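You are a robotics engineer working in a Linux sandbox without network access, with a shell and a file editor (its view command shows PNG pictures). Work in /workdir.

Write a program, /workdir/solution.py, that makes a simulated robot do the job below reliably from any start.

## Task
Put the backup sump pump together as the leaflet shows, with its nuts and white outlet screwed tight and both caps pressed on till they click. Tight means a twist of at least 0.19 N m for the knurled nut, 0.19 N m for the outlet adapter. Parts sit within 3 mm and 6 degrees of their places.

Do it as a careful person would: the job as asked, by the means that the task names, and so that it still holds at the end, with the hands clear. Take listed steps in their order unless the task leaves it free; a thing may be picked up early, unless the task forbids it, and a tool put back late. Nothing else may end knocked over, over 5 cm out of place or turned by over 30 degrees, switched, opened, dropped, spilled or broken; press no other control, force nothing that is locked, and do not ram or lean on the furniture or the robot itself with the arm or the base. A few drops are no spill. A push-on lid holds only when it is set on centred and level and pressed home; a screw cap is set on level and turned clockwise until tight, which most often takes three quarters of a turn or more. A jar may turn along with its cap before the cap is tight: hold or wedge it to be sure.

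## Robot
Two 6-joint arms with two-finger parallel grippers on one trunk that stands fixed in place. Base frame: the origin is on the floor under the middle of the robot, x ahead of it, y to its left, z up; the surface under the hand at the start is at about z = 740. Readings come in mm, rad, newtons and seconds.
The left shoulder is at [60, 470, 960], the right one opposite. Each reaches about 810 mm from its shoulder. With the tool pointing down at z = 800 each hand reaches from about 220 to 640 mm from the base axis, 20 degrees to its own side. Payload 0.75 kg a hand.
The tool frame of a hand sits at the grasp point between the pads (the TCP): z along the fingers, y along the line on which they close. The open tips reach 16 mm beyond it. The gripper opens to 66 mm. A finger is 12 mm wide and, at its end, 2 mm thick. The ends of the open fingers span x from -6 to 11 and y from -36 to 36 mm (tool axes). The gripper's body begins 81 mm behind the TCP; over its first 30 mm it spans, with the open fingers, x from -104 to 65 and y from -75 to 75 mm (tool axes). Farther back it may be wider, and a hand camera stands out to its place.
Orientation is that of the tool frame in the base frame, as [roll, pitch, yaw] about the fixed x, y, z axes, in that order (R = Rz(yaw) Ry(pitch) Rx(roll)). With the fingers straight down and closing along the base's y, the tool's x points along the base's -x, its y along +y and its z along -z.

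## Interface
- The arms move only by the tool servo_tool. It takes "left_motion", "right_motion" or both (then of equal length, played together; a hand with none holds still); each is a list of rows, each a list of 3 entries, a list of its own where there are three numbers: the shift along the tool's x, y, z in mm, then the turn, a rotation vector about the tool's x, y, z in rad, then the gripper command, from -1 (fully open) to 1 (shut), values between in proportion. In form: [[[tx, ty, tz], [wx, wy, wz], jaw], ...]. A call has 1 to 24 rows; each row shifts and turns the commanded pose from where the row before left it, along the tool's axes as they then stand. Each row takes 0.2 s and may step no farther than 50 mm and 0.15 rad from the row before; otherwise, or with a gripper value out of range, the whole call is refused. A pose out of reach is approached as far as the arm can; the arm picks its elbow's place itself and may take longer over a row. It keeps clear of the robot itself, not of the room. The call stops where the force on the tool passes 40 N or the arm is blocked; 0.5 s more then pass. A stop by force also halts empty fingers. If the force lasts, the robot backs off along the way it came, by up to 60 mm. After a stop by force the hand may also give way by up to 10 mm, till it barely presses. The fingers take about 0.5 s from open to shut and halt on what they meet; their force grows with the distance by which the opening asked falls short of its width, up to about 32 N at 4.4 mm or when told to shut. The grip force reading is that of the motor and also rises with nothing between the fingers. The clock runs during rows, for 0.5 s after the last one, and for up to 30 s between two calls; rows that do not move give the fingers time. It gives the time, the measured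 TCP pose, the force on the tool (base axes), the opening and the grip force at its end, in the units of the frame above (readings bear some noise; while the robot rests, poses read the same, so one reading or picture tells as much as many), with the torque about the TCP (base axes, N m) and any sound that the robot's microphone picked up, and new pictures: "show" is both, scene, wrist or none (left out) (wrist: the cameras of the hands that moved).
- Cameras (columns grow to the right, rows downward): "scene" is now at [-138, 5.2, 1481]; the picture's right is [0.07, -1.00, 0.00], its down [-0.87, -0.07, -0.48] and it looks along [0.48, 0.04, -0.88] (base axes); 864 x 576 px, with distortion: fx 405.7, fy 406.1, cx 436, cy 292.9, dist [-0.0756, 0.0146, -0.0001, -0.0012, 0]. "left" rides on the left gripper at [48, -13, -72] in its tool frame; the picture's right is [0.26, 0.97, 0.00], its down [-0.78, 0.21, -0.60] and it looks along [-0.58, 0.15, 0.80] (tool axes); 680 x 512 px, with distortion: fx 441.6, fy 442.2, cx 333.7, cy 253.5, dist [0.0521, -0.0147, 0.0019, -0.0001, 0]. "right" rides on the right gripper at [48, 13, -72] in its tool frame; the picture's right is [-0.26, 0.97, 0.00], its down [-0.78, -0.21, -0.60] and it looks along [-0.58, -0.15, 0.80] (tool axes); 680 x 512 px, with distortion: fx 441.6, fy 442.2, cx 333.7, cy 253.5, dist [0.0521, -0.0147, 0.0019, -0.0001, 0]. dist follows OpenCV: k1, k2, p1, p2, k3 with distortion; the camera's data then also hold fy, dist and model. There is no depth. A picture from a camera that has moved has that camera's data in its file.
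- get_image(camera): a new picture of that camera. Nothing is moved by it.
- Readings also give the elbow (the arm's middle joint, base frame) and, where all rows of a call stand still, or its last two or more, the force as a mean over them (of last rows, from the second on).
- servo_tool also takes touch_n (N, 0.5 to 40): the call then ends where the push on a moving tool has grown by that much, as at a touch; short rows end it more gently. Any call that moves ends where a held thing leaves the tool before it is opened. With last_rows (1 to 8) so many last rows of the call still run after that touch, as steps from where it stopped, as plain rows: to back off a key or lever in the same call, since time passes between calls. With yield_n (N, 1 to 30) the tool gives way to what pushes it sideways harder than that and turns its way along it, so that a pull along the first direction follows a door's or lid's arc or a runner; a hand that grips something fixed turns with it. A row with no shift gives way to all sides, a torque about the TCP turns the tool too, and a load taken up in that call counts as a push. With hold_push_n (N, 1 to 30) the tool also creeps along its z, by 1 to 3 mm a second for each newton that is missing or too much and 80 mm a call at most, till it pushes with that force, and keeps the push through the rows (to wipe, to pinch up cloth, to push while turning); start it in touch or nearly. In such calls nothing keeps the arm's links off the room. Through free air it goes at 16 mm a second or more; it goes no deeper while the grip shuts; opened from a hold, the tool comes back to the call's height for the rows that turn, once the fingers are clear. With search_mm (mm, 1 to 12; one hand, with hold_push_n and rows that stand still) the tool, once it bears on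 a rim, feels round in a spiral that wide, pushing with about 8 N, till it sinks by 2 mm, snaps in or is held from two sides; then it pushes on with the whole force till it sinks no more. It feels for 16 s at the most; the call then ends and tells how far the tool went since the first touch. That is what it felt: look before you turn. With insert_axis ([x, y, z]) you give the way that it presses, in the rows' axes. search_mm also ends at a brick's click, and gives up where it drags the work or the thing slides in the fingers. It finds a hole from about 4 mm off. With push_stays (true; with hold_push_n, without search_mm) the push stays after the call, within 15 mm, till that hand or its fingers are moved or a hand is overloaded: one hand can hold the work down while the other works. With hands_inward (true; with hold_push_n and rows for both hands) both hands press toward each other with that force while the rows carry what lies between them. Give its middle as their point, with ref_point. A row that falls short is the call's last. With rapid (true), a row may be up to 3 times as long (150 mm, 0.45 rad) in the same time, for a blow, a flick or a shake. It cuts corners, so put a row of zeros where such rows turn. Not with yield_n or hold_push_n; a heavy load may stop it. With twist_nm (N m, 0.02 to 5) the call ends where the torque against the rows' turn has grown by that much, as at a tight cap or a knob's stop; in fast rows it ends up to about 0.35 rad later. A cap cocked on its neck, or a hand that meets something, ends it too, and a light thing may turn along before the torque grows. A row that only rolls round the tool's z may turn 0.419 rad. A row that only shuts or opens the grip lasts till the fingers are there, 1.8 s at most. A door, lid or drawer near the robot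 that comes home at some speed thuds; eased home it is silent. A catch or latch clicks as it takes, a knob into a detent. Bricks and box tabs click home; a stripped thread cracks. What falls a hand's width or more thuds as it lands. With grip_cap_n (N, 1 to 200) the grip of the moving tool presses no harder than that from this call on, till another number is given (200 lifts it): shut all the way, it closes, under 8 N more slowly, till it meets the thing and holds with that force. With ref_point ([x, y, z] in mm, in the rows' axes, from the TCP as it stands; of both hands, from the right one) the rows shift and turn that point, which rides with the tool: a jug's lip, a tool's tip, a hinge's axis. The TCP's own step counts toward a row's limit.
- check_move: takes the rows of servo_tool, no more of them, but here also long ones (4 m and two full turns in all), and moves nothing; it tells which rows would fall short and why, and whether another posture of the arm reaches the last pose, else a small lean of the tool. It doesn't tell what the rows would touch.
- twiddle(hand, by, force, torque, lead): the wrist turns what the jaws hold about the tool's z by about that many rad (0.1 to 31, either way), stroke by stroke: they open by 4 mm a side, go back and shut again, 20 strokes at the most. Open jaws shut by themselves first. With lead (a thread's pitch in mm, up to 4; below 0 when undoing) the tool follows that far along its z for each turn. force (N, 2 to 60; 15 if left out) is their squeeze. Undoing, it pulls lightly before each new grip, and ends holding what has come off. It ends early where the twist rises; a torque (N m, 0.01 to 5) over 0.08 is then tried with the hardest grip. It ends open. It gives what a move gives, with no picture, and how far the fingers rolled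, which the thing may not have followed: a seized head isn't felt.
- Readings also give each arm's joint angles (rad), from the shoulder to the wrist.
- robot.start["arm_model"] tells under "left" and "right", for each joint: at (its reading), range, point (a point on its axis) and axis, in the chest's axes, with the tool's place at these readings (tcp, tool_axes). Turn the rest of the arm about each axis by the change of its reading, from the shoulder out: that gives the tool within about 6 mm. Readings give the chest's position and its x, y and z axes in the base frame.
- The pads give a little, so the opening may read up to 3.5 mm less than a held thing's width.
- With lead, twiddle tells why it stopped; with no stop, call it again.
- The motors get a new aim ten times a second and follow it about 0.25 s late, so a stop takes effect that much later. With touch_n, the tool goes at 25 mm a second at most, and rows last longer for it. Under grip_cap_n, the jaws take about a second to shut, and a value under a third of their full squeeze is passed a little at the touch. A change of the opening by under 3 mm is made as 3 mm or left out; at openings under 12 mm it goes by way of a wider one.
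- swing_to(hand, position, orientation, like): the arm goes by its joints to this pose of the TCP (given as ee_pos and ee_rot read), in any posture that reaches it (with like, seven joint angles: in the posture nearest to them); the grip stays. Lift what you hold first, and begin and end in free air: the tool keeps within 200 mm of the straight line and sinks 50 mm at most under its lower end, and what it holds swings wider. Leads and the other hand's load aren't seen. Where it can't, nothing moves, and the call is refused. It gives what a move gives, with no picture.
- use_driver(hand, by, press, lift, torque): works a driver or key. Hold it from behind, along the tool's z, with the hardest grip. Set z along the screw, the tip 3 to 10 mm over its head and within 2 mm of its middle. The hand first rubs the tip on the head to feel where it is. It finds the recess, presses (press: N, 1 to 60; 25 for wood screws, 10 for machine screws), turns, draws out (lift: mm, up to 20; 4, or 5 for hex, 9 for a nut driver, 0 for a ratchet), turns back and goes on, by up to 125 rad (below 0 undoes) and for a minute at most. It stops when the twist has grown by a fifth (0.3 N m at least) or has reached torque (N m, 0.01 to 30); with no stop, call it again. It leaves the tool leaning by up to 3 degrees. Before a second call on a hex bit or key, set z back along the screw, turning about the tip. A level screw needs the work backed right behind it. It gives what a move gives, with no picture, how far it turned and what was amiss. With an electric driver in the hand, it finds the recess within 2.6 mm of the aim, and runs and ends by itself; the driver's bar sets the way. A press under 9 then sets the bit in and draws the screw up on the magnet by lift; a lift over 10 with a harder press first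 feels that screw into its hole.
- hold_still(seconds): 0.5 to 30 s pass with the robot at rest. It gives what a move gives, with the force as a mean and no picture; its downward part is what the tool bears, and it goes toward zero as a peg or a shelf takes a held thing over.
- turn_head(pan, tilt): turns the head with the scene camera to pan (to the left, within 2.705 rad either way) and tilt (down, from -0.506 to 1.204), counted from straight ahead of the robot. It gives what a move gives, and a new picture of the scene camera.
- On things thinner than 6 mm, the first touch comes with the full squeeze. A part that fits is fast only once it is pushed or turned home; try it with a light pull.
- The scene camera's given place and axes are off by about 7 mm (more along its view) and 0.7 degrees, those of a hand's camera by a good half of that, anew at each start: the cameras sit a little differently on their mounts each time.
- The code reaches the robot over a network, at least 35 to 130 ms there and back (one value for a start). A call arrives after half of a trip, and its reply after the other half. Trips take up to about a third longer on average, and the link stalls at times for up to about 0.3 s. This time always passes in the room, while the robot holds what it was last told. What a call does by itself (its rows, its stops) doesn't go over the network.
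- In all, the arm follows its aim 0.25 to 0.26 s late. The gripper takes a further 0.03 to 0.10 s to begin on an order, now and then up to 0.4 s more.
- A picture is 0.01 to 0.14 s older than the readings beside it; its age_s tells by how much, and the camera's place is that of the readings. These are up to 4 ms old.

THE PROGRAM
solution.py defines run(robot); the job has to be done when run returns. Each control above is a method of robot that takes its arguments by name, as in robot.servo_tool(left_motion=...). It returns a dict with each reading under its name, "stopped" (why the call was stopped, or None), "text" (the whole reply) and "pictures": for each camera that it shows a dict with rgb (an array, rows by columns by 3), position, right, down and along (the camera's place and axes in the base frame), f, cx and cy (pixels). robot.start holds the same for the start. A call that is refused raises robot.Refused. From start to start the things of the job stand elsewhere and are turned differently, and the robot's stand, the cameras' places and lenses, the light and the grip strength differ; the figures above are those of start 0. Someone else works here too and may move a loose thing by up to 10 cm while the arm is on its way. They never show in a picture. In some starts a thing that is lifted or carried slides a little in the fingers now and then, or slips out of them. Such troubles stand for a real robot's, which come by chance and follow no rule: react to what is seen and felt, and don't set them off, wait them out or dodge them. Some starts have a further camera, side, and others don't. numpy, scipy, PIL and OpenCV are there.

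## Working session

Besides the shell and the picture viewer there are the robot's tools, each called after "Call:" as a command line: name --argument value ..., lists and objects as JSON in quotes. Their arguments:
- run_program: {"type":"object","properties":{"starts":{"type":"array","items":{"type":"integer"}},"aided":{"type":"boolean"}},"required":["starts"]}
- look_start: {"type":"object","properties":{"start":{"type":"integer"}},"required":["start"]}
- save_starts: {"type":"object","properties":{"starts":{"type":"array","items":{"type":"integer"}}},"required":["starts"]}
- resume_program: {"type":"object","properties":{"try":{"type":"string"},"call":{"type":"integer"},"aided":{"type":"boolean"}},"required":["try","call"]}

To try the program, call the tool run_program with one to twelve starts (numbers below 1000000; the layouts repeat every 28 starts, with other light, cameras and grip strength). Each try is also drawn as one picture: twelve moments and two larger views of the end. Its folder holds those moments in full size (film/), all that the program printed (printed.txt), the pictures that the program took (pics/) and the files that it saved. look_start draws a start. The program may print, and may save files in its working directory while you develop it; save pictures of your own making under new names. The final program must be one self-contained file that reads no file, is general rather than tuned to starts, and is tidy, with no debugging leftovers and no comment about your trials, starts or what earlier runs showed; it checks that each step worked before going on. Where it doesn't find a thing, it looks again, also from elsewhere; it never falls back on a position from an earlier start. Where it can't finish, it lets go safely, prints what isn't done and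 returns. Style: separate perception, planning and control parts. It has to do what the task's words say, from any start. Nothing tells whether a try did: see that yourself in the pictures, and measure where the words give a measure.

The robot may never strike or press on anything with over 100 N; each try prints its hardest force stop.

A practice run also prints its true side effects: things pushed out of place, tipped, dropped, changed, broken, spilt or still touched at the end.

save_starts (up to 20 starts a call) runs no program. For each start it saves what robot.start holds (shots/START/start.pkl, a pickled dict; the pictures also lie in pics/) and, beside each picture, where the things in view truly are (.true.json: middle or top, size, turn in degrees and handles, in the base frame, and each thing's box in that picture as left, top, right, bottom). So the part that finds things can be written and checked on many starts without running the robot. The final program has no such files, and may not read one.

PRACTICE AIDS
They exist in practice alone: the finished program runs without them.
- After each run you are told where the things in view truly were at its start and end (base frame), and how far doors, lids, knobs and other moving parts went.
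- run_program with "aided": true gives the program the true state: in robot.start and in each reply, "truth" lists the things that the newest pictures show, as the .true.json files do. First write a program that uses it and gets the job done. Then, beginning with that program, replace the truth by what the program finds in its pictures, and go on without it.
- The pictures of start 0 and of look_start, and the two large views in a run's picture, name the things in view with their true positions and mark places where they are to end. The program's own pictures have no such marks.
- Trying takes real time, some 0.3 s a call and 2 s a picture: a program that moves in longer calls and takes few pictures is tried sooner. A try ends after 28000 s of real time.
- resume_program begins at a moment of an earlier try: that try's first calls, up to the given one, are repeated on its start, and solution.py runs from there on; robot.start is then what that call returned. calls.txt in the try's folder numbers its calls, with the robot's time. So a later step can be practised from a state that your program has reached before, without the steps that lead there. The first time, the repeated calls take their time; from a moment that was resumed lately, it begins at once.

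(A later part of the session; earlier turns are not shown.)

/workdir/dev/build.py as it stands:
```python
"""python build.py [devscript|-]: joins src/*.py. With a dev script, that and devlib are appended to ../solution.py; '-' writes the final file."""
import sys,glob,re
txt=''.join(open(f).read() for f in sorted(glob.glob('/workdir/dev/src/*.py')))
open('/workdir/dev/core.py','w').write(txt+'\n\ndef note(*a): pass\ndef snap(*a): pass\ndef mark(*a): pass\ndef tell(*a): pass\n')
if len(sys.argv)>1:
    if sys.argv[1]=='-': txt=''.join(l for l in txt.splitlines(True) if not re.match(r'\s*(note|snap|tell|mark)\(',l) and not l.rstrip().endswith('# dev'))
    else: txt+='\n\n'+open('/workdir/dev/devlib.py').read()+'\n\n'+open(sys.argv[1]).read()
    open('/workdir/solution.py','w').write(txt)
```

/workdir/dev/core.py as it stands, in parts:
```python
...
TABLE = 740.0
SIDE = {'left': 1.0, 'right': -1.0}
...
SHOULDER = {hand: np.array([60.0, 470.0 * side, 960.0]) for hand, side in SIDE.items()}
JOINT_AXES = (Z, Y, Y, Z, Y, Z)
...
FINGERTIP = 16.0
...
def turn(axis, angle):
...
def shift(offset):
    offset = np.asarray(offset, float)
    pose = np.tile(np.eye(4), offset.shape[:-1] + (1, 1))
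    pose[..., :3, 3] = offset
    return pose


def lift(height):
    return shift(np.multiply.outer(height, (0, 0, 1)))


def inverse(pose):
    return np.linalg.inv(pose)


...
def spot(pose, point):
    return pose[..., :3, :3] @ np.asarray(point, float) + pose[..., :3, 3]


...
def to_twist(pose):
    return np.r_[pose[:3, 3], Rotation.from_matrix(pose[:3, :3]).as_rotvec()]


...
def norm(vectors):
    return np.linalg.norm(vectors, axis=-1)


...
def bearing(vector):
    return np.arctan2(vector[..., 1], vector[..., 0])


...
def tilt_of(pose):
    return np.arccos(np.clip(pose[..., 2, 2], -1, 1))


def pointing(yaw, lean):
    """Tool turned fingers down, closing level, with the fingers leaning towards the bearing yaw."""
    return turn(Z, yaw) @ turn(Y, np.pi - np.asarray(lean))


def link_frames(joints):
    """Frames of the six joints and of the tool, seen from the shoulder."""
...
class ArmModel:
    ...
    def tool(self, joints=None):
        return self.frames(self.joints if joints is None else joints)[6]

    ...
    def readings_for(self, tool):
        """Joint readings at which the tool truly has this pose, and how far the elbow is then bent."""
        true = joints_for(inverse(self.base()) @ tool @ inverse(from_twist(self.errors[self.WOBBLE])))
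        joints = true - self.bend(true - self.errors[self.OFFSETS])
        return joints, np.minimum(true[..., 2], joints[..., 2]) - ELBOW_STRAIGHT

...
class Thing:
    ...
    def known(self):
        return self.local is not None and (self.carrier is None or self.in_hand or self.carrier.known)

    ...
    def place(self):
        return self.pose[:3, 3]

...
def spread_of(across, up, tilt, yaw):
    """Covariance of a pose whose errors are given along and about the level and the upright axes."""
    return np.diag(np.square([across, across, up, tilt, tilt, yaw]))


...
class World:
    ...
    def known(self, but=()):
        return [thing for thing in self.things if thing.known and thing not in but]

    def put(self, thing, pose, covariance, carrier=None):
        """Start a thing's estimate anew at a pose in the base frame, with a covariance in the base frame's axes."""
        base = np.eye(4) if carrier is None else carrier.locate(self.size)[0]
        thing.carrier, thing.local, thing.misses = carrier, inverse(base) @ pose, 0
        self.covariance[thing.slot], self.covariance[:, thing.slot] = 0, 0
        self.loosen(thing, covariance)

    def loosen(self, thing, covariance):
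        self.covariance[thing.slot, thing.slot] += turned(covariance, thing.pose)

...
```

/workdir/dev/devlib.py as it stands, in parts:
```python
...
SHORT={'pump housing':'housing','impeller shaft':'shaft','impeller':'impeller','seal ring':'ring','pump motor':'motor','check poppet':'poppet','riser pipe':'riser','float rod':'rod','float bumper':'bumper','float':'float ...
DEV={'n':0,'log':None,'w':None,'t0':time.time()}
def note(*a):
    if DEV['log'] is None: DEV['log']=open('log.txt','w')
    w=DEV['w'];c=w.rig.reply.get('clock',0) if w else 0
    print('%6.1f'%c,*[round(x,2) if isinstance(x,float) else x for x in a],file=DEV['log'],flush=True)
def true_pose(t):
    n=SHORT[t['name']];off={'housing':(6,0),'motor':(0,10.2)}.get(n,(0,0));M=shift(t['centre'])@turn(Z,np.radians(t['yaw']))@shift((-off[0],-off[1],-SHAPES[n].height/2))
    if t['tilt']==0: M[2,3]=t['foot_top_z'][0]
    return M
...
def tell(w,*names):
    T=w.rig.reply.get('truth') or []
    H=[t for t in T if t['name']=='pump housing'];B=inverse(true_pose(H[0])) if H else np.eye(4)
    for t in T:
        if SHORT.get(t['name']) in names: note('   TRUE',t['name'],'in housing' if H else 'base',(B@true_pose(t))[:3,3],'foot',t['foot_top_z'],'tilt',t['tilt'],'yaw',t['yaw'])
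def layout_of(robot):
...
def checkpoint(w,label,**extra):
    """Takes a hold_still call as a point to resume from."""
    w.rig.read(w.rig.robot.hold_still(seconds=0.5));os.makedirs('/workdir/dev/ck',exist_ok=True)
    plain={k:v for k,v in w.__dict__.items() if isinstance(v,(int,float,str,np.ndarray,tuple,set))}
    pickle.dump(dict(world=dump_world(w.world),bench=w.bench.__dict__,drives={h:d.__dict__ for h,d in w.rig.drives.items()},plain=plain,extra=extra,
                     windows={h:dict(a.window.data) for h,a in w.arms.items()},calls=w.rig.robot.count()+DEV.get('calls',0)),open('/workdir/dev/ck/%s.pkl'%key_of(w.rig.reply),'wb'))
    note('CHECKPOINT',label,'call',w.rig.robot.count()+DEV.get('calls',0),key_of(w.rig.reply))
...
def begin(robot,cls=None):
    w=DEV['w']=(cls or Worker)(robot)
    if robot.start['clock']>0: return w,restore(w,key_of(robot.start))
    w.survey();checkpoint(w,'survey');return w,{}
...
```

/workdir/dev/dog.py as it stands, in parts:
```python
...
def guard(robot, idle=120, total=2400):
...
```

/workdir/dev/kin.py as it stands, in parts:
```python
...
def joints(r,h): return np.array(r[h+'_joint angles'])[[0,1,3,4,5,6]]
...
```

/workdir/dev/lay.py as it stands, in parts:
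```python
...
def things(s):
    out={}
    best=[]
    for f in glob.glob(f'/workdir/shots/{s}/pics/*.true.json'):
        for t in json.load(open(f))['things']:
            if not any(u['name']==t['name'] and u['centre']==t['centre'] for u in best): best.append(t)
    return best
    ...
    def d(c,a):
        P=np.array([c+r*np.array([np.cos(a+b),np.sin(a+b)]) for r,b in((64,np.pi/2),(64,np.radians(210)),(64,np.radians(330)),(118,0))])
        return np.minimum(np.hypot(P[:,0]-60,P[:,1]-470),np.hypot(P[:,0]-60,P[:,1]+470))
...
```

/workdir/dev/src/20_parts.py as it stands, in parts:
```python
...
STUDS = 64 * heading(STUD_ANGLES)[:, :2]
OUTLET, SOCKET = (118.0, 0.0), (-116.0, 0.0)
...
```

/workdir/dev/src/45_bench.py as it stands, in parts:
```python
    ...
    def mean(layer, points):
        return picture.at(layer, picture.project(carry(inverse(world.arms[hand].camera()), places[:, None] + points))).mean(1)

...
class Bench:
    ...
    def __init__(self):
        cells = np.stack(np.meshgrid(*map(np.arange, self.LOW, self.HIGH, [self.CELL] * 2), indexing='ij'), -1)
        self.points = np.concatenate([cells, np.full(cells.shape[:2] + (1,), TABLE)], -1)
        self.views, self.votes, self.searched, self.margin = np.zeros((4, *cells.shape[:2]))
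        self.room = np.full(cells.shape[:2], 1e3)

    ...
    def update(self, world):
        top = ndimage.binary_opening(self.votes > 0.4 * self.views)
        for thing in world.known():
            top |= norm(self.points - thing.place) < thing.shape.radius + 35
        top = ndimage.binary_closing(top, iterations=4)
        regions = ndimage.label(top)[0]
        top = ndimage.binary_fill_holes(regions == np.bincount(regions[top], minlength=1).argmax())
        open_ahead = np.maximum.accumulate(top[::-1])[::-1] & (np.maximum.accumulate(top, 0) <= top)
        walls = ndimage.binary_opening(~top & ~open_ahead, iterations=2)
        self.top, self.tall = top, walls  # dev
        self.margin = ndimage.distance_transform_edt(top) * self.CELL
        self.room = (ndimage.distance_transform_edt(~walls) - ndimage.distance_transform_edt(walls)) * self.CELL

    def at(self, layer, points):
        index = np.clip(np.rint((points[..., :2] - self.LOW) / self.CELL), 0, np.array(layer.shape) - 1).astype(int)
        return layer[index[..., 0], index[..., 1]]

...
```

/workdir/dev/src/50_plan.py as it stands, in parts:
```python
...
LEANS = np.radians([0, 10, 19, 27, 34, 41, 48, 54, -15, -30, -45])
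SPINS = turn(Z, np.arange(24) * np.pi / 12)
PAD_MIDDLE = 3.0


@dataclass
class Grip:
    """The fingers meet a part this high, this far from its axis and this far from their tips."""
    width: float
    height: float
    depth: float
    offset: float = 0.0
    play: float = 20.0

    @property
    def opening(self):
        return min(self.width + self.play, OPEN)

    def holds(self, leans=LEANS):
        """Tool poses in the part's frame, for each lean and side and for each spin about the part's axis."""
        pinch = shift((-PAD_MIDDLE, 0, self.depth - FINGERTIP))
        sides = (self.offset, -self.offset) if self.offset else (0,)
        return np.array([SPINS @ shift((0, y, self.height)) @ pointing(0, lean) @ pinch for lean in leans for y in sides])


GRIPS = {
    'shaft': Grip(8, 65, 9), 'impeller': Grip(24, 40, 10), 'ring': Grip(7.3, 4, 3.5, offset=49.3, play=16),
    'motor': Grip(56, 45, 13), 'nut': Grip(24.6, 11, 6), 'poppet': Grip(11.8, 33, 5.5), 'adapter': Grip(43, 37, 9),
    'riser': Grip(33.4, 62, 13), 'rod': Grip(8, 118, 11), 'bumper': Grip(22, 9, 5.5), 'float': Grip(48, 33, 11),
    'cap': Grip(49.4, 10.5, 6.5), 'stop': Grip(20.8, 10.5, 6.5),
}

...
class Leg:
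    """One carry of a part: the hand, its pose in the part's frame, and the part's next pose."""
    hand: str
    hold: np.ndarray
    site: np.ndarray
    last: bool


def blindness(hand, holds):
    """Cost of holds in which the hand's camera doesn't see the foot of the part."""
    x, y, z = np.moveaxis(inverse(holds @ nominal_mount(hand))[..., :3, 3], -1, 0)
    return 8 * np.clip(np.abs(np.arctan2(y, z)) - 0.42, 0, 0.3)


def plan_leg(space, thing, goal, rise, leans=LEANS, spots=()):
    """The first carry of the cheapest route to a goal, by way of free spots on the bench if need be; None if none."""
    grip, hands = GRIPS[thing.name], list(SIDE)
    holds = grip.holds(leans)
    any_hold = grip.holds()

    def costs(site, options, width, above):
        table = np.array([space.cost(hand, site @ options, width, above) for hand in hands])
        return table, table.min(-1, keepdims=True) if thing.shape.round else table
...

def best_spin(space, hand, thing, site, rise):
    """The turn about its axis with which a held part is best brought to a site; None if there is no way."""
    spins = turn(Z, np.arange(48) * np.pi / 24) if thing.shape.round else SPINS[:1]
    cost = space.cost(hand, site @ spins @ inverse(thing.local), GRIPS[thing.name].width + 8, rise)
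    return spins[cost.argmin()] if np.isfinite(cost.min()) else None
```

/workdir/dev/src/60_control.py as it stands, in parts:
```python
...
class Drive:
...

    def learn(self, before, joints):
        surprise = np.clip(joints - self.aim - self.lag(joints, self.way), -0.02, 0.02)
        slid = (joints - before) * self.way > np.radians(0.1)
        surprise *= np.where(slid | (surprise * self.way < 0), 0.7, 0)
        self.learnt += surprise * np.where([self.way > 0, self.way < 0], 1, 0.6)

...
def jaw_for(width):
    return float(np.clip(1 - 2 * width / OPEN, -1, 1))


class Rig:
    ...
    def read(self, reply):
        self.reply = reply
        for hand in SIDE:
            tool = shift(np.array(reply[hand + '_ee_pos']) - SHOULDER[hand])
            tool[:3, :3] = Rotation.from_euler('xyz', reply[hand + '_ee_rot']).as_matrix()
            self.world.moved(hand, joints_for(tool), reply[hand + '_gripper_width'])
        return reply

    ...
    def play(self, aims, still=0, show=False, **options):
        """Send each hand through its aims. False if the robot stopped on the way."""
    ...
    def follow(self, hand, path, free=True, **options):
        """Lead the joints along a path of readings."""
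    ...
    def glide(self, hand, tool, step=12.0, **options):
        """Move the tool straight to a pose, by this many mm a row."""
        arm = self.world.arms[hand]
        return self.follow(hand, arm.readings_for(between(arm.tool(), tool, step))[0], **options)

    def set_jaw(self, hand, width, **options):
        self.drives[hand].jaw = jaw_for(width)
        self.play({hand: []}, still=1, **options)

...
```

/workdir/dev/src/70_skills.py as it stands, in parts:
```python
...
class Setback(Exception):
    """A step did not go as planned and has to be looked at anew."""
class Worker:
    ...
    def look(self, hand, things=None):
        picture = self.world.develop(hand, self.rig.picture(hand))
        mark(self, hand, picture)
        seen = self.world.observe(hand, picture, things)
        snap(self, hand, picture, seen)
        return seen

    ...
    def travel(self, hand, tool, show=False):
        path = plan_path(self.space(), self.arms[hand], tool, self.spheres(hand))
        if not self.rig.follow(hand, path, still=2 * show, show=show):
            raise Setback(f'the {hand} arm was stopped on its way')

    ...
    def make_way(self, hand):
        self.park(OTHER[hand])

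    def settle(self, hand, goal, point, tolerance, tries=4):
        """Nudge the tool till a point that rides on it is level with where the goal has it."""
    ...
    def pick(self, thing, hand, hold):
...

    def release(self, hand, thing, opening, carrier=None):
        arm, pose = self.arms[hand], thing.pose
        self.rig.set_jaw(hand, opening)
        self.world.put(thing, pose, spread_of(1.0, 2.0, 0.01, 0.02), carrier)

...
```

```bash
cd /workdir/dev; python - <<'E'
p='src/50_plan.py';s=open(p).read()
old=s[s.index("@dataclass\nclass Seat"):s.index("@dataclass\nclass Leg")]
s=s.replace(old,'''@dataclass
class Seat:
    """A part's place in the frame of the part that takes it, with heights above that place.

    At the entry the two parts first meet, and at the release the fingers let go. Then it may be screwed or pressed.
    """
    name: str
    base: str
    place: tuple
    entry: float
    release: float = 0.0
    finish: str = ''


SEATS = [
    Seat('shaft', 'housing', (0, 0, 6), 18), Seat('impeller', 'shaft', (0, 0, 20), 56),
    Seat('ring', 'housing', (0, 0, 46), 4, 4), Seat('motor', 'housing', (0, 0, 52), 32),
    *[Seat('nut', 'housing', (x, y, 72), 12, 6, 'screw') for x, y in STUDS],
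    Seat('poppet', 'housing', (*OUTLET, 34), 20), Seat('adapter', 'housing', (*OUTLET, 50), 12, 6, 'screw'),
    Seat('riser', 'adapter', (0, 0, 25), 22), Seat('rod', 'housing', (*SOCKET, 12), 18),
    Seat('bumper', 'rod', (0, 0, 21), 114, 4), Seat('float', 'rod', (0, 0, 35), 100),
    Seat('cap', 'motor', (0, 0, 62), 11, 4, 'press'), Seat('stop', 'rod', (0, 0, 123), 12, 4, 'press'),
]


''')
s=s.replace('''    def holds(self, leans=LEANS):
        """Tool poses in the part's frame, for each lean and side and for each spin about the part's axis."""
        pinch = shift((-PAD_MIDDLE, 0, self.depth - FINGERTIP))
        sides = (self.offset, -self.offset) if self.offset else (0,)
        return np.array([SPINS @ shift((0, y, self.height)) @ pointing(0, lean) @ pinch for lean in leans for y in sides])
''','''    def holds(self, leans=LEANS, spins=SPINS):
        """Tool poses in the part's frame, for each lean and side and for each spin about the part's axis."""
        pinch = shift((-PAD_MIDDLE, 0, self.depth - FINGERTIP))
        sides = (self.offset, -self.offset) if self.offset else (0,)
        return np.array([spins @ shift((0, y, self.height)) @ pointing(0, lean) @ pinch for lean in leans for y in sides])
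''')
old=s[s.index("def plan_leg("):s.index("def best_spin(")]
s=s.replace(old,'''def plan_leg(space, thing, goal, rise, spots=()):
    """The first carry of the cheapest route to a goal, by way of free spots on the bench if that is cheaper."""
    grip, hands = GRIPS[thing.name], list(SIDE)
    holds = grip.holds()

    def costs(site, width, above):
        table = np.array([space.cost(hand, site @ holds, width, above) for hand in hands])
        return table, table.min(-1, keepdims=True) if thing.shape.round else table

    to_go = costs(goal, grip.width + 8, rise)[1] + np.array([blindness(hand, holds[:, :1]) for hand in hands])
    target = np.full(to_go.shape, -1)
    taking, _ = costs(thing.pose, grip.opening, 40)
    sites = [site @ spin for site in spots for spin in (SPINS[:1] if thing.shape.round else SPINS[::3])]
    if sites and (taking + to_go).min() > to_go.min() + RESTAGING:
        tables = [costs(site, grip.opening, 40)[1] for site in spots]
        tables = np.array(tables if thing.shape.round else [np.roll(t, -k, -1) for t in tables for k in range(0, 24, 3)])
        for _ in range(2):
            onward = tables + (tables + to_go).min((1, 2, 3), keepdims=True) + RESTAGING
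            target, to_go = np.where(onward.min(0) < to_go, onward.argmin(0), target), np.minimum(onward.min(0), to_go)
    total = taking + to_go
    index = np.unravel_index(total.argmin(), total.shape)
    site = np.broadcast_to(target, total.shape)[index]
    note('leg', thing.name, hands[index[0]], 'hold', index[1:], 'cost', taking[index].round(1), total.min().round(1), site)
    return Leg(hands[index[0]], holds[index[1:]], goal if site < 0 else sites[site], site < 0, total.min())


def free_spots(space, thing, count=8):
    """Poses on the bare bench top, with room for the fingers, as near to both shoulders as can be."""
    points = space.bench.points[::3, ::3].reshape(-1, 3)
    points = points[space.bench.at(space.bench.bare, points) > thing.shape.radius + 14]
    for shape, pose in space.bodies:
        for x, y, _, radius, _, top in shape.solids:
            room = radius + thing.shape.radius + 16 + 0.25 * min(pose[2, 3] + top - TABLE, 160)
            points = points[norm((points - spot(pose, (x, y, 0)))[:, :2]) > room]
    spots = []
    while len(points) and len(spots) < count:
        spots.append(points[np.max([norm(points - shoulder) for shoulder in SHOULDER.values()], 0).argmin()])
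        points = points[norm(points - spots[-1]) > 55]
    return [shift(place) for place in spots]


def plan_stroke(space, name, site):
    """The hand and the tool poses, in the site's frame, of the widest clockwise stroke on a screw part; and its cost."""
    grip, options = GRIPS[name], []
    holds = grip.holds(LEANS[:4], turn(Z, -np.arange(72) * np.pi / 36)) @ shift((PAD_MIDDLE - 1.5, 0, 0))
    for hand, circuit in itertools.product(SIDE, holds):
        cost = space.cost(hand, site @ circuit, grip.width + 7, 15)
        order = np.roll(np.arange(len(circuit)), -cost.argmax())
        runs, count = ndimage.label(cost[order] < 5.5)
        for run in (order[runs == label][:29] for label in range(1, count + 1)):
            options.append((40 / len(run) + 0.5 * cost[run].mean() + 6 * tilt_of(circuit[0] @ turn(Y, np.pi)), hand, circuit[run]))
    return min(options, key=lambda option: option[0], default=(np.inf, None, None))


''')
s=s.replace("    site: np.ndarray\n    last: bool\n","    site: np.ndarray\n    last: bool\n    cost: float\n")
s=s.replace("PAD_MIDDLE = 3.0\n","PAD_MIDDLE = 3.0\nRESTAGING = 5.0\n")
s=s.replace("'nut': Grip(24.6, 11, 6)","'nut': Grip(24.4, 11.5, 5.5)")
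open(p,'w').write(s)

p='src/45_bench.py';s=open(p).read()
s=s.replace("self.views, self.votes, self.searched, self.margin = np.zeros((4, *cells.shape[:2]))","self.views, self.votes, self.searched, self.margin, self.bare = np.zeros((5, *cells.shape[:2]))\n        self.rest = None")
s=s.replace("""        for thing in world.known():
            top |=""","""        if self.rest is None and world['ring'].known:
            self.rest = world['ring'].place
        self.bare = ndimage.distance_transform_edt(ndimage.binary_closing(top)) * self.CELL
        if self.rest is not None:
            self.bare = np.minimum(self.bare, norm(self.points - self.rest) - 85)
        for thing in world.known():
            top |=""")
open(p,'w').write(s)

p='src/60_control.py';s=open(p).read()
s=s.replace('''    def learn(self, before''','''    def bias_for(self, joints, force):
        """How far past their rest the joints are to be aimed for the fingertips to push with a force."""
        frames = link_frames(joints)
        tip = spot(frames[6], (PAD_MIDDLE, 0, FINGERTIP))
        torques = [np.cross(tip - frame[:3, 3], force) @ frame[:3, axis] for frame, axis in zip(frames, JOINT_AXES)]
        return np.array(torques) / 1000 / self.STIFFNESS

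    def learn(self, before''')
open(p,'w').write(s)

p='src/70_skills.py';s=open(p).read()
old=s[s.index("    def release("):]
s=s.replace(old,'''    def let_go(self, hand, thing, pose, covariance, carrier=None):
        """Open the fingers, take the part as left at a pose, and rise to look at it."""
        arm, grip = self.arms[hand], GRIPS[thing.name]
        self.rig.set_jaw(hand, grip.width + 9)
        self.world.put(thing, pose, covariance, carrier)
        self.rig.glide(hand, lift(thing.shape.height - grip.height + grip.depth + 12) @ arm.tool(), still=1, show=True)
        return thing in self.look(hand)

    def set_down(self, hand, thing, site):
        spin = best_spin(self.space(), hand, thing, site, 40)
        if spin is None:
            raise Setback(f'the {thing.name} cannot be set down as it is held')
        self.travel(hand, site @ lift(35) @ spin @ inverse(thing.local), show=True)
        self.look(hand)
        self.rig.glide(hand, site @ lift(-1.5) @ spin @ inverse(thing.local), step=6, free=False)
        pose = shift((*thing.place[:2], TABLE)) @ turn(Z, bearing(thing.pose[:3, 0]))
        if not self.let_go(hand, thing, pose, spread_of(2.0, 0.3, 0.003, 0.03)):
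            raise Setback(f'the {thing.name} does not stand where it was set down')

    def site(self, seat):
        return self.world[seat.base].pose @ shift(seat.place)

    def fetch(self, thing, seat):
        """Get a part into a hand that can bring it to its seat. Returns that hand."""
        for _ in range(4):
            space = self.space()
            leg = plan_leg(space, thing, self.site(seat) @ lift(seat.release), seat.entry + 25 - seat.release, free_spots(space, thing))
            if np.isinf(leg.cost):
                raise Setback(f'no way is found to bring the {thing.name} to its place')
            self.make_way(leg.hand)
            self.pick(thing, leg.hand, leg.hold)
            if leg.last:
                return leg.hand
            self.set_down(leg.hand, thing, leg.site)
        raise Setback(f'the {thing.name} does not get nearer to its place')

    def insert(self, hand, thing, seat):
        """Bring a held part down into its seat and leave it there."""
        rig = self.rig
        spin = best_spin(self.space(), hand, thing, self.site(seat) @ lift(seat.release), seat.entry - seat.release + 25)
        if spin is None:
            raise Setback(f'the {thing.name} cannot be brought to its place as it is held')

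        def goal(height):
            return self.site(seat) @ lift(height) @ spin @ inverse(thing.local)

        def offset():
            return inverse(self.site(seat) @ spin) @ thing.pose

        self.travel(hand, goal(seat.entry + 35), show=True)
        self.look(hand)
        for attempt in range(5):
            for height in (14, 4):
                note('  at', to_twist(offset()) * (1, 1, 1, 57, 57, 57))
                rig.glide(hand, goal(seat.entry + height), step=8, still=1, show=True)
                self.look(hand)
            self.settle(hand, goal(seat.entry + 3), spot(thing.local, (0, 0, 0)), 0.7)
            note('  at', to_twist(offset()) * (1, 1, 1, 57, 57, 57))
            low = max(seat.entry - 9, seat.release - 2)
            rig.glide(hand, goal(low), step=4, free=False, still=1, show=True)
            self.world.loosen(thing, spread_of(0.4, 1.0, 0.02, 0.005))
            self.look(hand)
            note('  tried', to_twist(offset()) * (1, 1, 1, 57, 57, 57), rig.reply[hand + '_ft_force'])
            tell(self, thing.name)
            if offset()[2, 3] < max(seat.entry - 3.5, seat.release + 1):
                break
        else:
            raise Setback(f'the {thing.name} does not go in')
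        if low > seat.release - 2:
            rig.glide(hand, goal(seat.release - 2), step=6, free=False, still=1, show=True)
            self.world.loosen(thing, spread_of(0.4, 1.0, 0.02, 0.005))
            self.look(hand)
            note('  down', to_twist(offset()) * (1, 1, 1, 57, 57, 57), rig.reply[hand + '_ft_force'])
            tell(self, thing.name)
        height = offset()[2, 3] if seat.finish else 0
        self.let_go(hand, thing, self.site(seat) @ lift(height) @ spin, spread_of(0.5, 3.0, 0.02, 0.02), self.world[seat.base])
        note('  rests', to_twist(offset()) * (1, 1, 1, 57, 57, 57))
        tell(self, thing.name)
''')
open(p,'w').write(s)
p='devlib.py';s=open(p).read()
s=s.replace("        if SHORT.get(t['name']) in names: note(","        if SHORT.get(t['name']) in names and (not H or norm((B@true_pose(t))[:2,3])<140): note(")
s=s.replace("print('%6.1f'%c,","print('%6.1f'%c,*(['[real %d]'%(time.time()-DEV['t0'])] if str(a[0]).startswith(('==','CHECK')) else []),")
open(p,'w').write(s)
E
cat > x5.py <<'E'
def screw(w,thing,seat):
    rig=w.rig;grip=GRIPS[thing.name]
    cost,hand,holds=plan_stroke(w.space(thing),thing.name,w.site(seat)@lift(2));arm=w.arms[hand]
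    note('stroke plan',cost,hand,len(holds),np.degrees(tilt_of(holds[0])))
    holds=holds[np.rint(np.linspace(0,len(holds)-1,int((len(holds)-1)*5/8)+2)).astype(int)]
    def site(): return w.site(seat)@lift(np.clip((inverse(w.site(seat))@thing.pose)[2,3],0,seat.entry))
    w.make_way(hand);rig.drives[hand].jaw=jaw_for(grip.width+8)
    w.travel(hand,lift(25)@site()@holds[0],show=True);w.look(hand)
    rig.glide(hand,site()@holds[0],step=6,still=1,show=True);w.look(hand);high=0
    for k in range(40):
        path=arm.readings_for(site()@holds)[0]
        rig.set_jaw(hand,0)
        done=rig.follow(hand,path[1:],free=False,still=1,**({'twist_nm':0.25} if high<2 else {}));r=rig.reply if done else rig.last
        note('stroke',k,'M',r[hand+'_moment'],'F',r[hand+'_ft_force'],'w',r[hand+'_gripper_width'],'off',spot(inverse(site())@arm.tool(),(1.5,0,16-grip.depth)),r.get('sound'),(r['stopped'] or '')[:150])
        high+=(not done) or abs(r[hand+'_moment'][2])>.2
        rig.set_jaw(hand,grip.width+8)
        back=path[:np.argmin(np.abs(path[:,5]-arm.joints[5]))+1][::-1]
        rig.follow(hand,back,show=k%3==0 or high>0)
        if k%3==0 or high:
            w.world.loosen(thing,spread_of(.05,1,.002,0));w.look(hand)
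            for t in rig.reply['truth']:
                if SHORT.get(t['name'])==thing.name and t['centre'][2]>790 and norm(np.array(t['centre'][:2])-thing.place[:2])<20 or t['name']=='pump motor' and high: note('   TRUE',t['name'],t['foot_top_z'],t['yaw'],t['tilt'],'est',thing.place[2])
        if high>=5: break
    rig.glide(hand,lift(35)@arm.tool())
def press(w,thing,seat):
    rig=w.rig;sp=w.space(thing);top=Grip(0,thing.shape.height,0).holds()
    costs=np.array([sp.cost(h,thing.pose@top,0,30) for h in SIDE]);i=np.unravel_index(costs.argmin(),costs.shape);hand=list(SIDE)[i[0]];hold=top[i[1:]];arm=w.arms[hand];d=rig.drives[hand]
    note('press plan',hand,i,costs.min())
    w.make_way(hand);d.jaw=jaw_for(20);w.travel(hand,lift(25)@thing.pose@hold,show=True);w.look(hand);d.jaw=1.
    rig.glide(hand,lift(5)@thing.pose@hold,still=2);w.settle(hand,lift(3)@thing.pose@hold,(3,0,16),1)
    rig.glide(hand,thing.pose@hold,step=3,free=False);a0=d.aim.copy();last=0
    for f in (5,10,15,20,25,30,35,40):
        done=rig.play({hand:[a0+d.bias_for(arm.joints,np.array([0,0,-x])) for x in np.linspace(last,f,3)[1:]]},still=1);last=f;r=rig.reply if done else rig.last
        note('press',f,'F',r[hand+'_ft_force'],'tip',spot(inverse(w.site(seat))@arm.tool(),(3,0,16)),np.degrees(tilt_of(arm.tool())),r.get('sound'),(r['stopped'] or '')[:150])
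        if not done or r.get('sound'): break
    if done: rig.play({hand:[a0]})
    rig.glide(hand,lift(30)@arm.tool());rig.set_jaw(hand,40,show=True);w.world.loosen(thing,spread_of(.1,4,.01,0));w.look(hand);tell(w,thing.name);note('  rests',thing.local[:3,3])
def run(robot):
    robot=guard(robot,total=3000)
    w,extra=begin(robot)
    for k,(seat,thing) in list(enumerate(zip(SEATS,w.world.things[2:])))[extra.get('k',0):]:
        note('=====',seat.name)
        if k in(5,6): continue
        try:
            w.insert(w.fetch(thing,seat),thing,seat)
            if seat.finish=='screw': screw(w,thing,seat)
            if seat.finish=='press': press(w,thing,seat)
            checkpoint(w,seat.name,k=k+1)
        except Setback as e: note('SETBACK',e);break
E
sed -i "s/                note('stop', self.reply\['stopped'\].*/                self.last = self.reply  # dev\n&/" src/60_control.py; python build.py x5.py
```

```text
(no output)
```

Call:
run_program --starts '[0]' --aided true

```text
start 0: the program ran to its end; ended at 1020 s after 394 calls; force stops 6, the hardest at 50 N; side effects: standby riser is still touched; picture: runs/023_start0/film.png
truly, at the start (base frame, mm): pump housing middle [444.0, -18.0, 782.0], turned 102.0 degrees; impeller shaft middle [590.0, -195.0, 782.0], turned -90.0 degrees; impeller middle [405.0, 451.0, 766.0], turned 157.0 degrees; seal ring middle [402.0, 302.0, 752.0], turned -90.0 degrees; pump motor middle [553.0, 235.0, 776.0], turned 73.0 degrees; check poppet middle [539.0, -438.0, 759.0], turned -144.0 degrees; riser pipe middle [481.0, -465.0, 780.0], turned 126.0 degrees; float rod middle [590.0, -315.0, 811.0], turned -90.0 degrees; float bumper middle [288.0, -32.0, 747.0], turned -90.0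 degrees; float middle [422.0, -264.0, 765.0], turned 106.0 degrees; knurled nut middle [431.0, -199.0, 748.0], turned -77.0 degrees; knurled nut middle [603.0, -29.0, 748.0], turned -138.0 degrees; knurled nut middle [379.0, 194.0, 748.0], turned 156.0 degrees; terminal cap middle [667.0, 483.0, 750.0], turned -83.0 degrees; outlet adapter middle [510.0, -361.0, 763.0], turned 91.0 degrees; float stop middle [441.0, -356.0, 749.0], turned 31.0 degrees
truly, at the end (base frame, mm): pump housing middle [453.0, -21.0, 782.0], turned 96.0 degrees; pump motor middle [443.0, -29.0, 830.0], turned 96.0 degrees; check poppet middle [442.0, 91.0, 795.0], turned -27.0 degrees; riser pipe middle [421.0, 93.0, 877.0], turned -37.0 degrees; float rod middle [590.0, -315.0, 811.0], turned -90.0 degrees; float bumper middle [288.0, -32.0, 747.0], turned -90.0 degrees; float middle [422.0, -264.0, 765.0], turned 106.0 degrees; knurled nut middle [431.0, -199.0, 748.0], turned -77.0 degrees; knurled nut middle [390.0, -33.0, 820.0], turned -71.0 degrees; terminal cap middle [667.0, 483.0, 750.0], turned -83.0 degrees; outlet adapter middle [442.0, 90.0, 814.0], turned -155.0 degrees; float stop middle [441.0, -356.0, 749.0], turned 31.0 degrees; leaflet middle [805.0, 78.0, 873.0], turned -95.0 degrees
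```

```bash
cd /workdir; W=170 dev/lg | grep -v -E ' pic |settle|  at '
```

```text
  86.1 search ['cap'] left 188.84 [ 475.   357.4 1041.8]
 102.8 search [] right 188.26 [ 482.8 -396.1 1041.8]
 119.4 search [] right 105.15 [ 532.5 -481.5  937.5]
 126.6 [real 72] CHECKPOINT survey call 31 126.6_3860_-4719
 126.6 [real 72] ===== shaft
 126.6 leg shaft right hold (1, 20) cost 0.2 0.4 -1
 136.3   shut shaft 6.7 31.5
 138.0   in hand [-0.8 -0.2 -0.8 -0.   0.   0. ]
 148.9   tried [-0.3  0.4  9.4  0.1 -0.1  0.1] [2.2, 2.4, 2.1]
 148.9    TRUE impeller shaft in housing [ 0.1  1.2 16. ] foot [756.0, 832.0] tilt 1 yaw -71.0
 150.3   down [ 0.  -0.1  0.1 -0.2 -0.1  0.1] [0.1, 0.1, 2.4]
 150.3    TRUE impeller shaft in housing [-0.1  0.3  6. ] foot [746.0, 822.0] tilt 1 yaw -71.0
 152.9   rests [ 0.1 -0.1 -0.4  0.3 -0.2  0. ]
 152.9    TRUE impeller shaft in housing [-0.1  0.3  6. ] foot [746.0, 822.0] tilt 0 yaw -71.0
 154.1 [real 98] CHECKPOINT shaft call 45 154.1_3860_-214
 154.1 [real 98] ===== impeller
 154.1 leg impeller left hold (2, 17) cost 1.1 1.7 -1
 178.4   shut impeller 22.9 32.2
 180.2   in hand [-0.1  0.   0.4 -0.   0.  -0. ]
 195.5   tried [-1.1 -1.6 51.8 -0.7  0.4 -0.2] [1.3, -1.8, 6.1]
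 195.5    TRUE impeller in housing [-1.1  0.5 78. ] foot [818.0, 871.0] tilt 1 yaw -148.0
 198.5   down [-1.  -1.7  5.6  0.6 -0.4 -0. ] [-5.1, 5.4, 7.7]
 198.5    TRUE impeller in housing [-1.1  0.5 32. ] foot [770.0, 826.0] tilt 3 yaw -150.0
 201.2   rests [ 0.1  0.2  5.8  0.7 -0.2 -0. ]
 201.2    TRUE impeller in housing [ 0.1  1.2 32. ] foot [771.0, 825.0] tilt 1 yaw -150.0
 202.7 [real 140] CHECKPOINT impeller call 63 202.7_-266_-3497
 202.7 [real 140] ===== ring
 202.7 leg ring left hold (1, 0) cost 0.2 19.7 -1
 213.6   shut ring 6.6 32.0
 215.4   in hand [-0.1 -0.2  0.4 -0.  -0.   0. ]
 229.9   tried [ 1.  -0.5 -0.  -0.3 -0.5  0.1] [-8.9, 10.6, 2.5]
 229.9    TRUE seal ring in housing [ 0.1  1.2 46. ] foot [786.0, 793.0] tilt 0 yaw 131.0
 232.3   rests [ 0.6 -0.6 -0.1  0.  -0.1 -0. ]
 232.3    TRUE seal ring in housing [ 1.1  1.  46. ] foot [786.0, 792.0] tilt 0 yaw 130.0
 233.8 [real 169] CHECKPOINT ring call 78 233.8_122_-3498
 233.8 [real 169] ===== motor
 233.8 leg motor left hold (2, 14) cost 1.7 2.3 -1
 249.2   shut motor 55.4 32.1
 251.0   in hand [ 1.8  0.   4.4 -0.  -0.  -0. ]
 264.4   tried [-0.9 -0.6 29.7 -0.2  0.3 -0.2] [1.7, -2.6, 8.6]
 264.4    TRUE pump motor in housing [-1.3 -0.5 81. ] foot [821.0, 895.0] tilt 0 yaw 101.0
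 273.1   tried [ 0.3  0.7 24.3  0.1  0.3  0.1] [0.2, -1.0, -2.6]
 273.1    TRUE pump motor in housing [ 0.3  1.2 76. ] foot [816.0, 889.0] tilt 0 yaw 102.0
 275.5   down [-0.6 -0.5  0.2  0.   0.1  0.3] [0.8, 0.4, 0.7]
 275.5    TRUE pump motor in housing [ 0.   0.3 52. ] foot [792.0, 866.0] tilt 0 yaw 102.0
 278.9   rests [-0.4 -0.  -0.4  0.1 -0.   0.1]
 278.9    TRUE pump motor in housing [ 0.   0.3 52. ] foot [792.0, 865.0] tilt 0 yaw 102.0
 280.5 [real 223] CHECKPOINT motor call 106 280.5_-312_-3501
 280.5 [real 223] ===== nut
 280.5 leg nut left hold (8, 22) cost 0.3 1.4 -1
 290.3   shut nut 23.8 31.9
 292.1   in hand [-0.   0.4  1.8 -0.  -0.  -0. ]
 308.2   tried [ 0.5  0.   3.6 -0.7 -0.2 -0.1] [-1.1, 2.1, 4.1]
 308.2    TRUE knurled nut in housing [ 0.3 64.6 78. ] foot [818.0, 835.0] tilt 0 yaw -6.0
 310.7   rests [ 0.2 -0.1  2.6 -0.1  0.7  0. ]
 310.7    TRUE knurled nut in housing [ 1.3 64.4 78. ] foot [818.0, 835.0] tilt 0 yaw -6.0
 310.7 stroke plan 2.15 right 22 180.0
 340.0 stroke 0 M [-0.2, 0.38, 0.08] F [7.5, 8.8, -2.3] w 23.7 off [-0.2  0.4 10.5] None 
 346.3    TRUE knurled nut [818.0, 835.0] -112.0 0 est 817.27
 352.7 stroke 1 M [0.05, -0.05, -0.01] F [4.5, 6.9, -5.0] w 23.7 off [-1.9 -0.9 11.8] None 
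 364.6 stroke 2 M [-0.13, 0.07, 0.06] F [7.2, 11.4, -1.6] w 23.7 off [-0.6 -0.3 11.3] None 
 376.4 stroke 3 M [-0.04, 0.03, 0.0] F [6.3, 9.3, -5.9] w 23.7 off [-1.2 -0.3 11.1] None 
 382.4    TRUE knurled nut [817.0, 834.0] -66.0 0 est 816.43
 388.8 stroke 4 M [0.06, -0.18, 0.0] F [5.9, 6.9, -6.2] w 23.7 off [-1.2 -0.4 12.4] None 
 400.6 stroke 5 M [0.11, -0.13, 0.02] F [1.5, 3.4, -8.4] w 23.4 off [ 0.   0.6 10.9] None 
 412.7 stroke 6 M [0.04, -0.07, 0.02] F [7.2, 8.9, -7.4] w 23.8 off [-0.3  0.1  9.8] None 
 418.6    TRUE knurled nut [816.0, 833.0] -16.0 0 est 815.61
 425.0 stroke 7 M [-0.32, 0.17, 0.04] F [9.3, 11.5, -2.7] w 23.4 off [-0.2 -0.  12.6] None 
 436.8 stroke 8 M [0.08, 0.06, 0.03] F [5.8, 8.2, -5.5] w 23.8 off [-0.7 -0.1 11.9] None 
 449.2 stroke 9 M [-0.29, 0.24, 0.03] F [8.9, 12.3, -2.0] w 23.4 off [-0.1  0.2 12. ] None 
 455.4    TRUE knurled nut [815.0, 832.0] 31.0 0 est 814.78
 462.0 stroke 10 M [-0.03, -0.02, 0.03] F [4.6, 8.0, -5.3] w 23.8 off [ 0.   0.5 12.2] None 
 474.0 stroke 11 M [0.04, -0.06, 0.03] F [5.3, 7.0, -7.1] w 23.4 off [ 0.   0.3 11.5] None 
 485.8 stroke 12 M [0.08, -0.13, 0.0] F [5.2, 7.3, -5.4] w 23.8 off [-1.3 -0.4 11.4] None 
 491.8    TRUE knurled nut [814.0, 831.0] 75.0 0 est 814.02
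 498.3 stroke 13 M [0.13, -0.09, 0.01] F [2.2, 3.4, -6.5] w 23.4 off [-0.   0.1 11.7] None 
 510.2 stroke 14 M [-0.03, -0.06, 0.06] F [4.0, 7.0, -5.3] w 23.8 off [ 0.   0.3 11.7] None 
 522.0 stroke 15 M [0.06, -0.22, 0.02] F [3.9, 7.1, -7.4] w 23.4 off [-0.9 -0.4 11.7] None 
 528.2    TRUE knurled nut [813.0, 830.0] 121.0 0 est 813.16
 534.7 stroke 16 M [0.07, -0.14, 0.04] F [4.1, 7.7, -3.6] w 23.8 off [-0.8 -0.4 12.1] None 
 546.9 stroke 17 M [0.12, -0.03, -0.01] F [1.4, 3.8, -8.2] w 23.4 off [ 0.1  0.3 12. ] None 
 559.1 stroke 18 M [0.22, -0.23, 0.0] F [3.5, 5.2, -4.9] w 23.8 off [-1.5 -0.9 11.6] None 
 565.0    TRUE knurled nut [812.0, 829.0] 167.0 0 est 812.29
 571.4 stroke 19 M [-0.27, 0.2, 0.08] F [7.4, 10.0, -1.7] w 23.2 off [ 0.5  0.5 12.1] None 
 584.9 stroke 20 M [-0.29, 0.15, 0.22] F [7.3, 8.7, -0.1] w 23.4 off [-2.4 -1.4 12.7] None 
 590.8    TRUE pump motor [792.0, 866.0] 102.0 0 est 811.83
 590.8    TRUE knurled nut [812.0, 829.0] -28.0 0 est 811.83
 597.9 stop stopped in row 13 (right hand): the torque grew by the amount asked; the commanded pose is now the measured one ['chest axes: [[1.0, 0.0, 0.0], [0.0, 1.0, 0.0
 598.7 stroke 21 M [-0.1, 0.1, -0.06] F [0.9, 1.8, 0.7] w 23.4 off [-0.1  0.6 11.5] None stopped in row 13 (right hand): the torque grew by the amount asked; the commande
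 602.8    TRUE pump motor [791.0, 868.0] 102.0 1 est 811.76
 602.8    TRUE knurled nut [812.0, 829.0] -68.0 0 est 811.76
 607.7 stop stopped in row 15 (right hand): the force on the tool passed its limit at 40 N (the readings are from after the stop); the commanded pose is now the measured 
 608.6 stroke 22 M [-0.06, -0.27, 0.11] F [-0.6, -1.3, 3.5] w 13.4 off [ 5.9 20.7  6.9] None stopped in row 15 (right hand): the force on the tool passed its limit at 40 
 612.7    TRUE pump motor [791.0, 868.0] 102.0 2 est 811.72
 612.7    TRUE knurled nut [812.0, 829.0] -76.0 0 est 811.72
 619.0 stop stopped in row 20 (right hand): the held thing left the tool; the commanded pose is now the measured one ['head pan, tilt: [0.075, 1.068]', 'stops so far: 1, 
 619.7 stroke 23 M [-0.1, 0.12, 0.02] F [1.9, 3.2, 0.4] w 0.0 off [12.9 17.   6.9] None stopped in row 20 (right hand): the held thing left the tool; the commanded pose i
 625.5    TRUE pump motor [791.0, 868.0] 102.0 2 est 811.64
 625.5    TRUE knurled nut [812.0, 829.0] -78.0 0 est 811.64
 632.2 stop stopped in row 22 (right hand): the held thing left the tool; the commanded pose is now the measured one ['head pan, tilt: [0.075, 1.068]', 'stops so far: 1, 
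 633.0 stroke 24 M [-0.09, 0.11, 0.0] F [2.4, 2.1, 1.1] w 0.0 off [15.1 13.9 12. ] None stopped in row 22 (right hand): the held thing left the tool; the commanded pose i
 639.0    TRUE pump motor [791.0, 869.0] 102.0 2 est 811.62
 639.0    TRUE knurled nut [812.0, 829.0] -82.0 0 est 811.62
 641.7 [real 685] CHECKPOINT nut call 229 641.7_3867_-332
 641.7 [real 685] ===== nut
 641.7 [real 685] ===== nut
 641.7 [real 685] ===== poppet
 641.7 leg poppet right hold (3, 19) cost 1.1 4.0 -1
 655.0   shut poppet 10.6 31.9
 656.8   in hand [-0.2 -0.  -0.1  0.  -0.  -0. ]
 673.7   tried [ 1.1 -2.7 19.1 -0.5 -0.3  0.1] [-1.7, -4.5, 8.2]
 673.7    TRUE check poppet in housing [119.9  -2.7  54. ] foot [794.0, 832.0] tilt 0 yaw -21.0
 681.5   tried [-0.5  0.3 10.9 -0.1 -0.3 -0.1] [-1.7, -2.8, 1.4]
 681.5    TRUE check poppet in housing [117.2  -1.1  45. ] foot [785.0, 824.0] tilt 1 yaw -21.0
 683.2   down [ 0.6 -1.1  1.8 -0.1 -0.3 -0. ] [-5.5, -9.0, 3.2]
 683.2    TRUE check poppet in housing [119.1  -1.6  36. ] foot [776.0, 814.0] tilt 0 yaw -21.0
 685.7   rests [ 0.4 -0.1  2.4  0.   0.1 -0. ]
 685.7    TRUE check poppet in housing [119.1  -1.6  36. ] foot [776.0, 814.0] tilt 0 yaw -21.0
 687.1 [real 732] CHECKPOINT poppet call 254 687.1_3867_903
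 687.1 [real 732] ===== adapter
 687.1 leg adapter right hold (3, 20) cost 1.5 2.1 -1
 700.2   shut adapter 41.6 32.7
 702.0   in hand [ 0.6 -0.1 -0.4  0.   0.  -0. ]
 719.0   tried [ 0.8 -0.1  8.8  0.3  0.1  0.3] [-1.4, -2.1, 5.8]
 719.0    TRUE outlet adapter in housing [119.1  -1.6  59. ] foot [799.0, 847.0] tilt 0 yaw -153.0
 727.1   tried [ 0.8  2.2  6.4  0.3 -0.   0.5] [-7.8, -9.3, 1.0]
 727.1    TRUE outlet adapter in housing [117.6  -1.1  57. ] foot [797.0, 844.0] tilt 0 yaw -154.0
 730.0   rests [ 0.   0.   6.4 -0.   0.   0. ]
 730.0    TRUE outlet adapter in housing [117.6  -1.1  57. ] foot [797.0, 844.0] tilt 0 yaw -156.0
 730.0 stroke plan 1.57 left 29 180.0
 762.7 stroke 0 M [-0.32, 0.1, 0.07] F [-10.1, 9.3, 2.1] w 41.9 off [-0.5  3.1 36. ] None 
 770.9    TRUE outlet adapter [796.0, 843.0] 65.0 0 est 795.89
 780.5 stroke 1 M [-0.03, 0.22, 0.15] F [-9.2, 7.6, 9.0] w 41.6 off [-0.2  3.2 39.9] None 
 796.8 stroke 2 M [-0.13, -0.13, 0.07] F [-7.1, 7.8, 1.5] w 41.4 off [-1.   1.1 35.5] None 
 815.4 stroke 3 M [-0.18, -0.05, 0.11] F [-12.2, 11.8, 5.9] w 41.3 off [ 1.2  4.9 36.2] None 
 823.2    TRUE outlet adapter [793.0, 840.0] 11.0 0 est 793.75
 832.8 stroke 4 M [0.04, 0.15, 0.1] F [-5.3, 4.2, 7.6] w 41.4 off [-0.4  3.  38. ] None 
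 849.3 stroke 5 M [0.07, 0.16, 0.1] F [-7.0, 6.8, 5.6] w 41.8 off [ 0.1  3.  35.8] None 
 865.6 stroke 6 M [0.2, 0.25, 0.1] F [-4.8, 4.4, 4.6] w 41.9 off [ 1.1  3.9 36. ] None 
 873.5    TRUE outlet adapter [791.0, 838.0] -45.0 0 est 791.16
 882.9 stop stopped in row 23 (left hand): the torque grew by the amount asked; the commanded pose is now the measured one ['head pan, tilt: [0.075, 1.068]', 'stops so fa
 883.7 stroke 7 M [-0.17, 0.18, -0.18] F [3.7, -3.5, 1.5] w 41.9 off [-0.6  1.8 39.6] None stopped in row 23 (left hand): the torque grew by the amount asked; the command
 889.8    TRUE pump motor [791.0, 869.0] 103.0 2 est 790.38
 889.8    TRUE outlet adapter [790.0, 837.0] -152.0 0 est 790.38
 892.7 stop stopped in row 3 (left hand): the torque grew by the amount asked; the commanded pose is now the measured one ['head pan, tilt: [0.075, 1.068]', 'stops so far
 893.5 stroke 8 M [-0.14, 0.35, -0.36] F [3.1, -2.7, 2.2] w 41.8 off [-0.3  0.9 36.8] None stopped in row 3 (left hand): the torque grew by the amount asked; the commande
 895.2    TRUE pump motor [791.0, 869.0] 103.0 2 est 790.45
 895.2    TRUE outlet adapter [790.0, 837.0] -150.0 0 est 790.45
 904.3 stop stopped in row 5 (left hand): the force on the tool passed its limit at 48 N (the readings are from after the stop); the commanded pose is now the measured on
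 905.0 stroke 9 M [-0.08, -0.08, 0.04] F [-6.3, 3.7, 6.1] w 0.0 off [12.6 10.6 35.4] None stopped in row 5 (left hand): the force on the tool passed its limit at 48 N (th
 912.9    TRUE pump motor [791.0, 869.0] 97.0 2 est 790.45
 919.5 stop stopped in row 23 (left hand): the force on the tool passed its limit at 40 N (the readings are from after the stop); the commanded pose is now the measured o
 920.3 stroke 10 M [0.04, 0.08, 0.03] F [-1.1, 1.1, 4.6] w 0.0 off [10.7 12.  40.8] None stopped in row 23 (left hand): the force on the tool passed its limit at 40 N (th
 926.2    TRUE pump motor [791.0, 869.0] 97.0 2 est 790.45
 932.7 stop stopped in row 23 (left hand): the force on the tool passed its limit at 43 N (the readings are from after the stop); the commanded pose is now the measured o
 933.5 stroke 11 M [-0.17, -0.13, 0.0] F [-2.6, 2.3, 2.9] w 0.0 off [16.4 11.9 38. ] None stopped in row 23 (left hand): the force on the tool passed its limit at 43 N (t
 934.5 stop stopped in row 1 (left hand): the force on the tool passed its limit at 50 N (the readings are from after the stop); the commanded pose is now the measured on
 936.4 stop stopped in row 3 (left hand): the force on the tool passed its limit at 46 N (the readings are from after the stop); the commanded pose is now the measured on
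 937.2    TRUE pump motor [791.0, 869.0] 96.0 2 est 790.45
 939.7 [real 1065] CHECKPOINT adapter call 358 939.7_1696_-3527
 939.7 [real 1065] ===== riser
 939.7 leg riser right hold (9, 1) cost 0.6 2.1 -1
 965.4   shut riser 32.2 32.0
 967.2   in hand [ 0.2  0.1  1.5  0.  -0.  -0. ]
 986.2   tried [-2.  -1.8 22.5 -0.2 -0.4  0.3] [2.0, 4.1, 10.5]
 986.2    TRUE riser pipe in housing [123.7  19.8  97. ] foot [837.0, 917.0] tilt 1 yaw -36.0
 996.6   tried [-3.4 -1.1 22.2 -0.  -0.1  0.3] [3.4, 5.6, 11.7]
 996.6    TRUE riser pipe in housing [123.6  18.8  97. ] foot [837.0, 917.0] tilt 1 yaw -36.0
1004.4   tried [-2.6 -2.7 21.5 -0.3 -0.1  0.3] [-5.8, -10.1, 6.2]
1004.4    TRUE riser pipe in housing [124.7  19.7  97. ] foot [837.0, 918.0] tilt 1 yaw -36.0
1011.1   tried [-2.3 -2.5 22.1  0.1  0.1  0.6] [-1.6, -2.2, 8.7]
1011.1    TRUE riser pipe in housing [124.7  19.7  97. ] foot [837.0, 917.0] tilt 1 yaw -36.0
1020.0   tried [-2.1 -0.5 21.8 -0.1  0.  -0.1] [-5.3, -9.6, 8.0]
1020.0    TRUE riser pipe in housing [122.7  19.9  97. ] foot [837.0, 917.0] tilt 1 yaw -37.0
1020.0 SETBACK the riser does not go in
```

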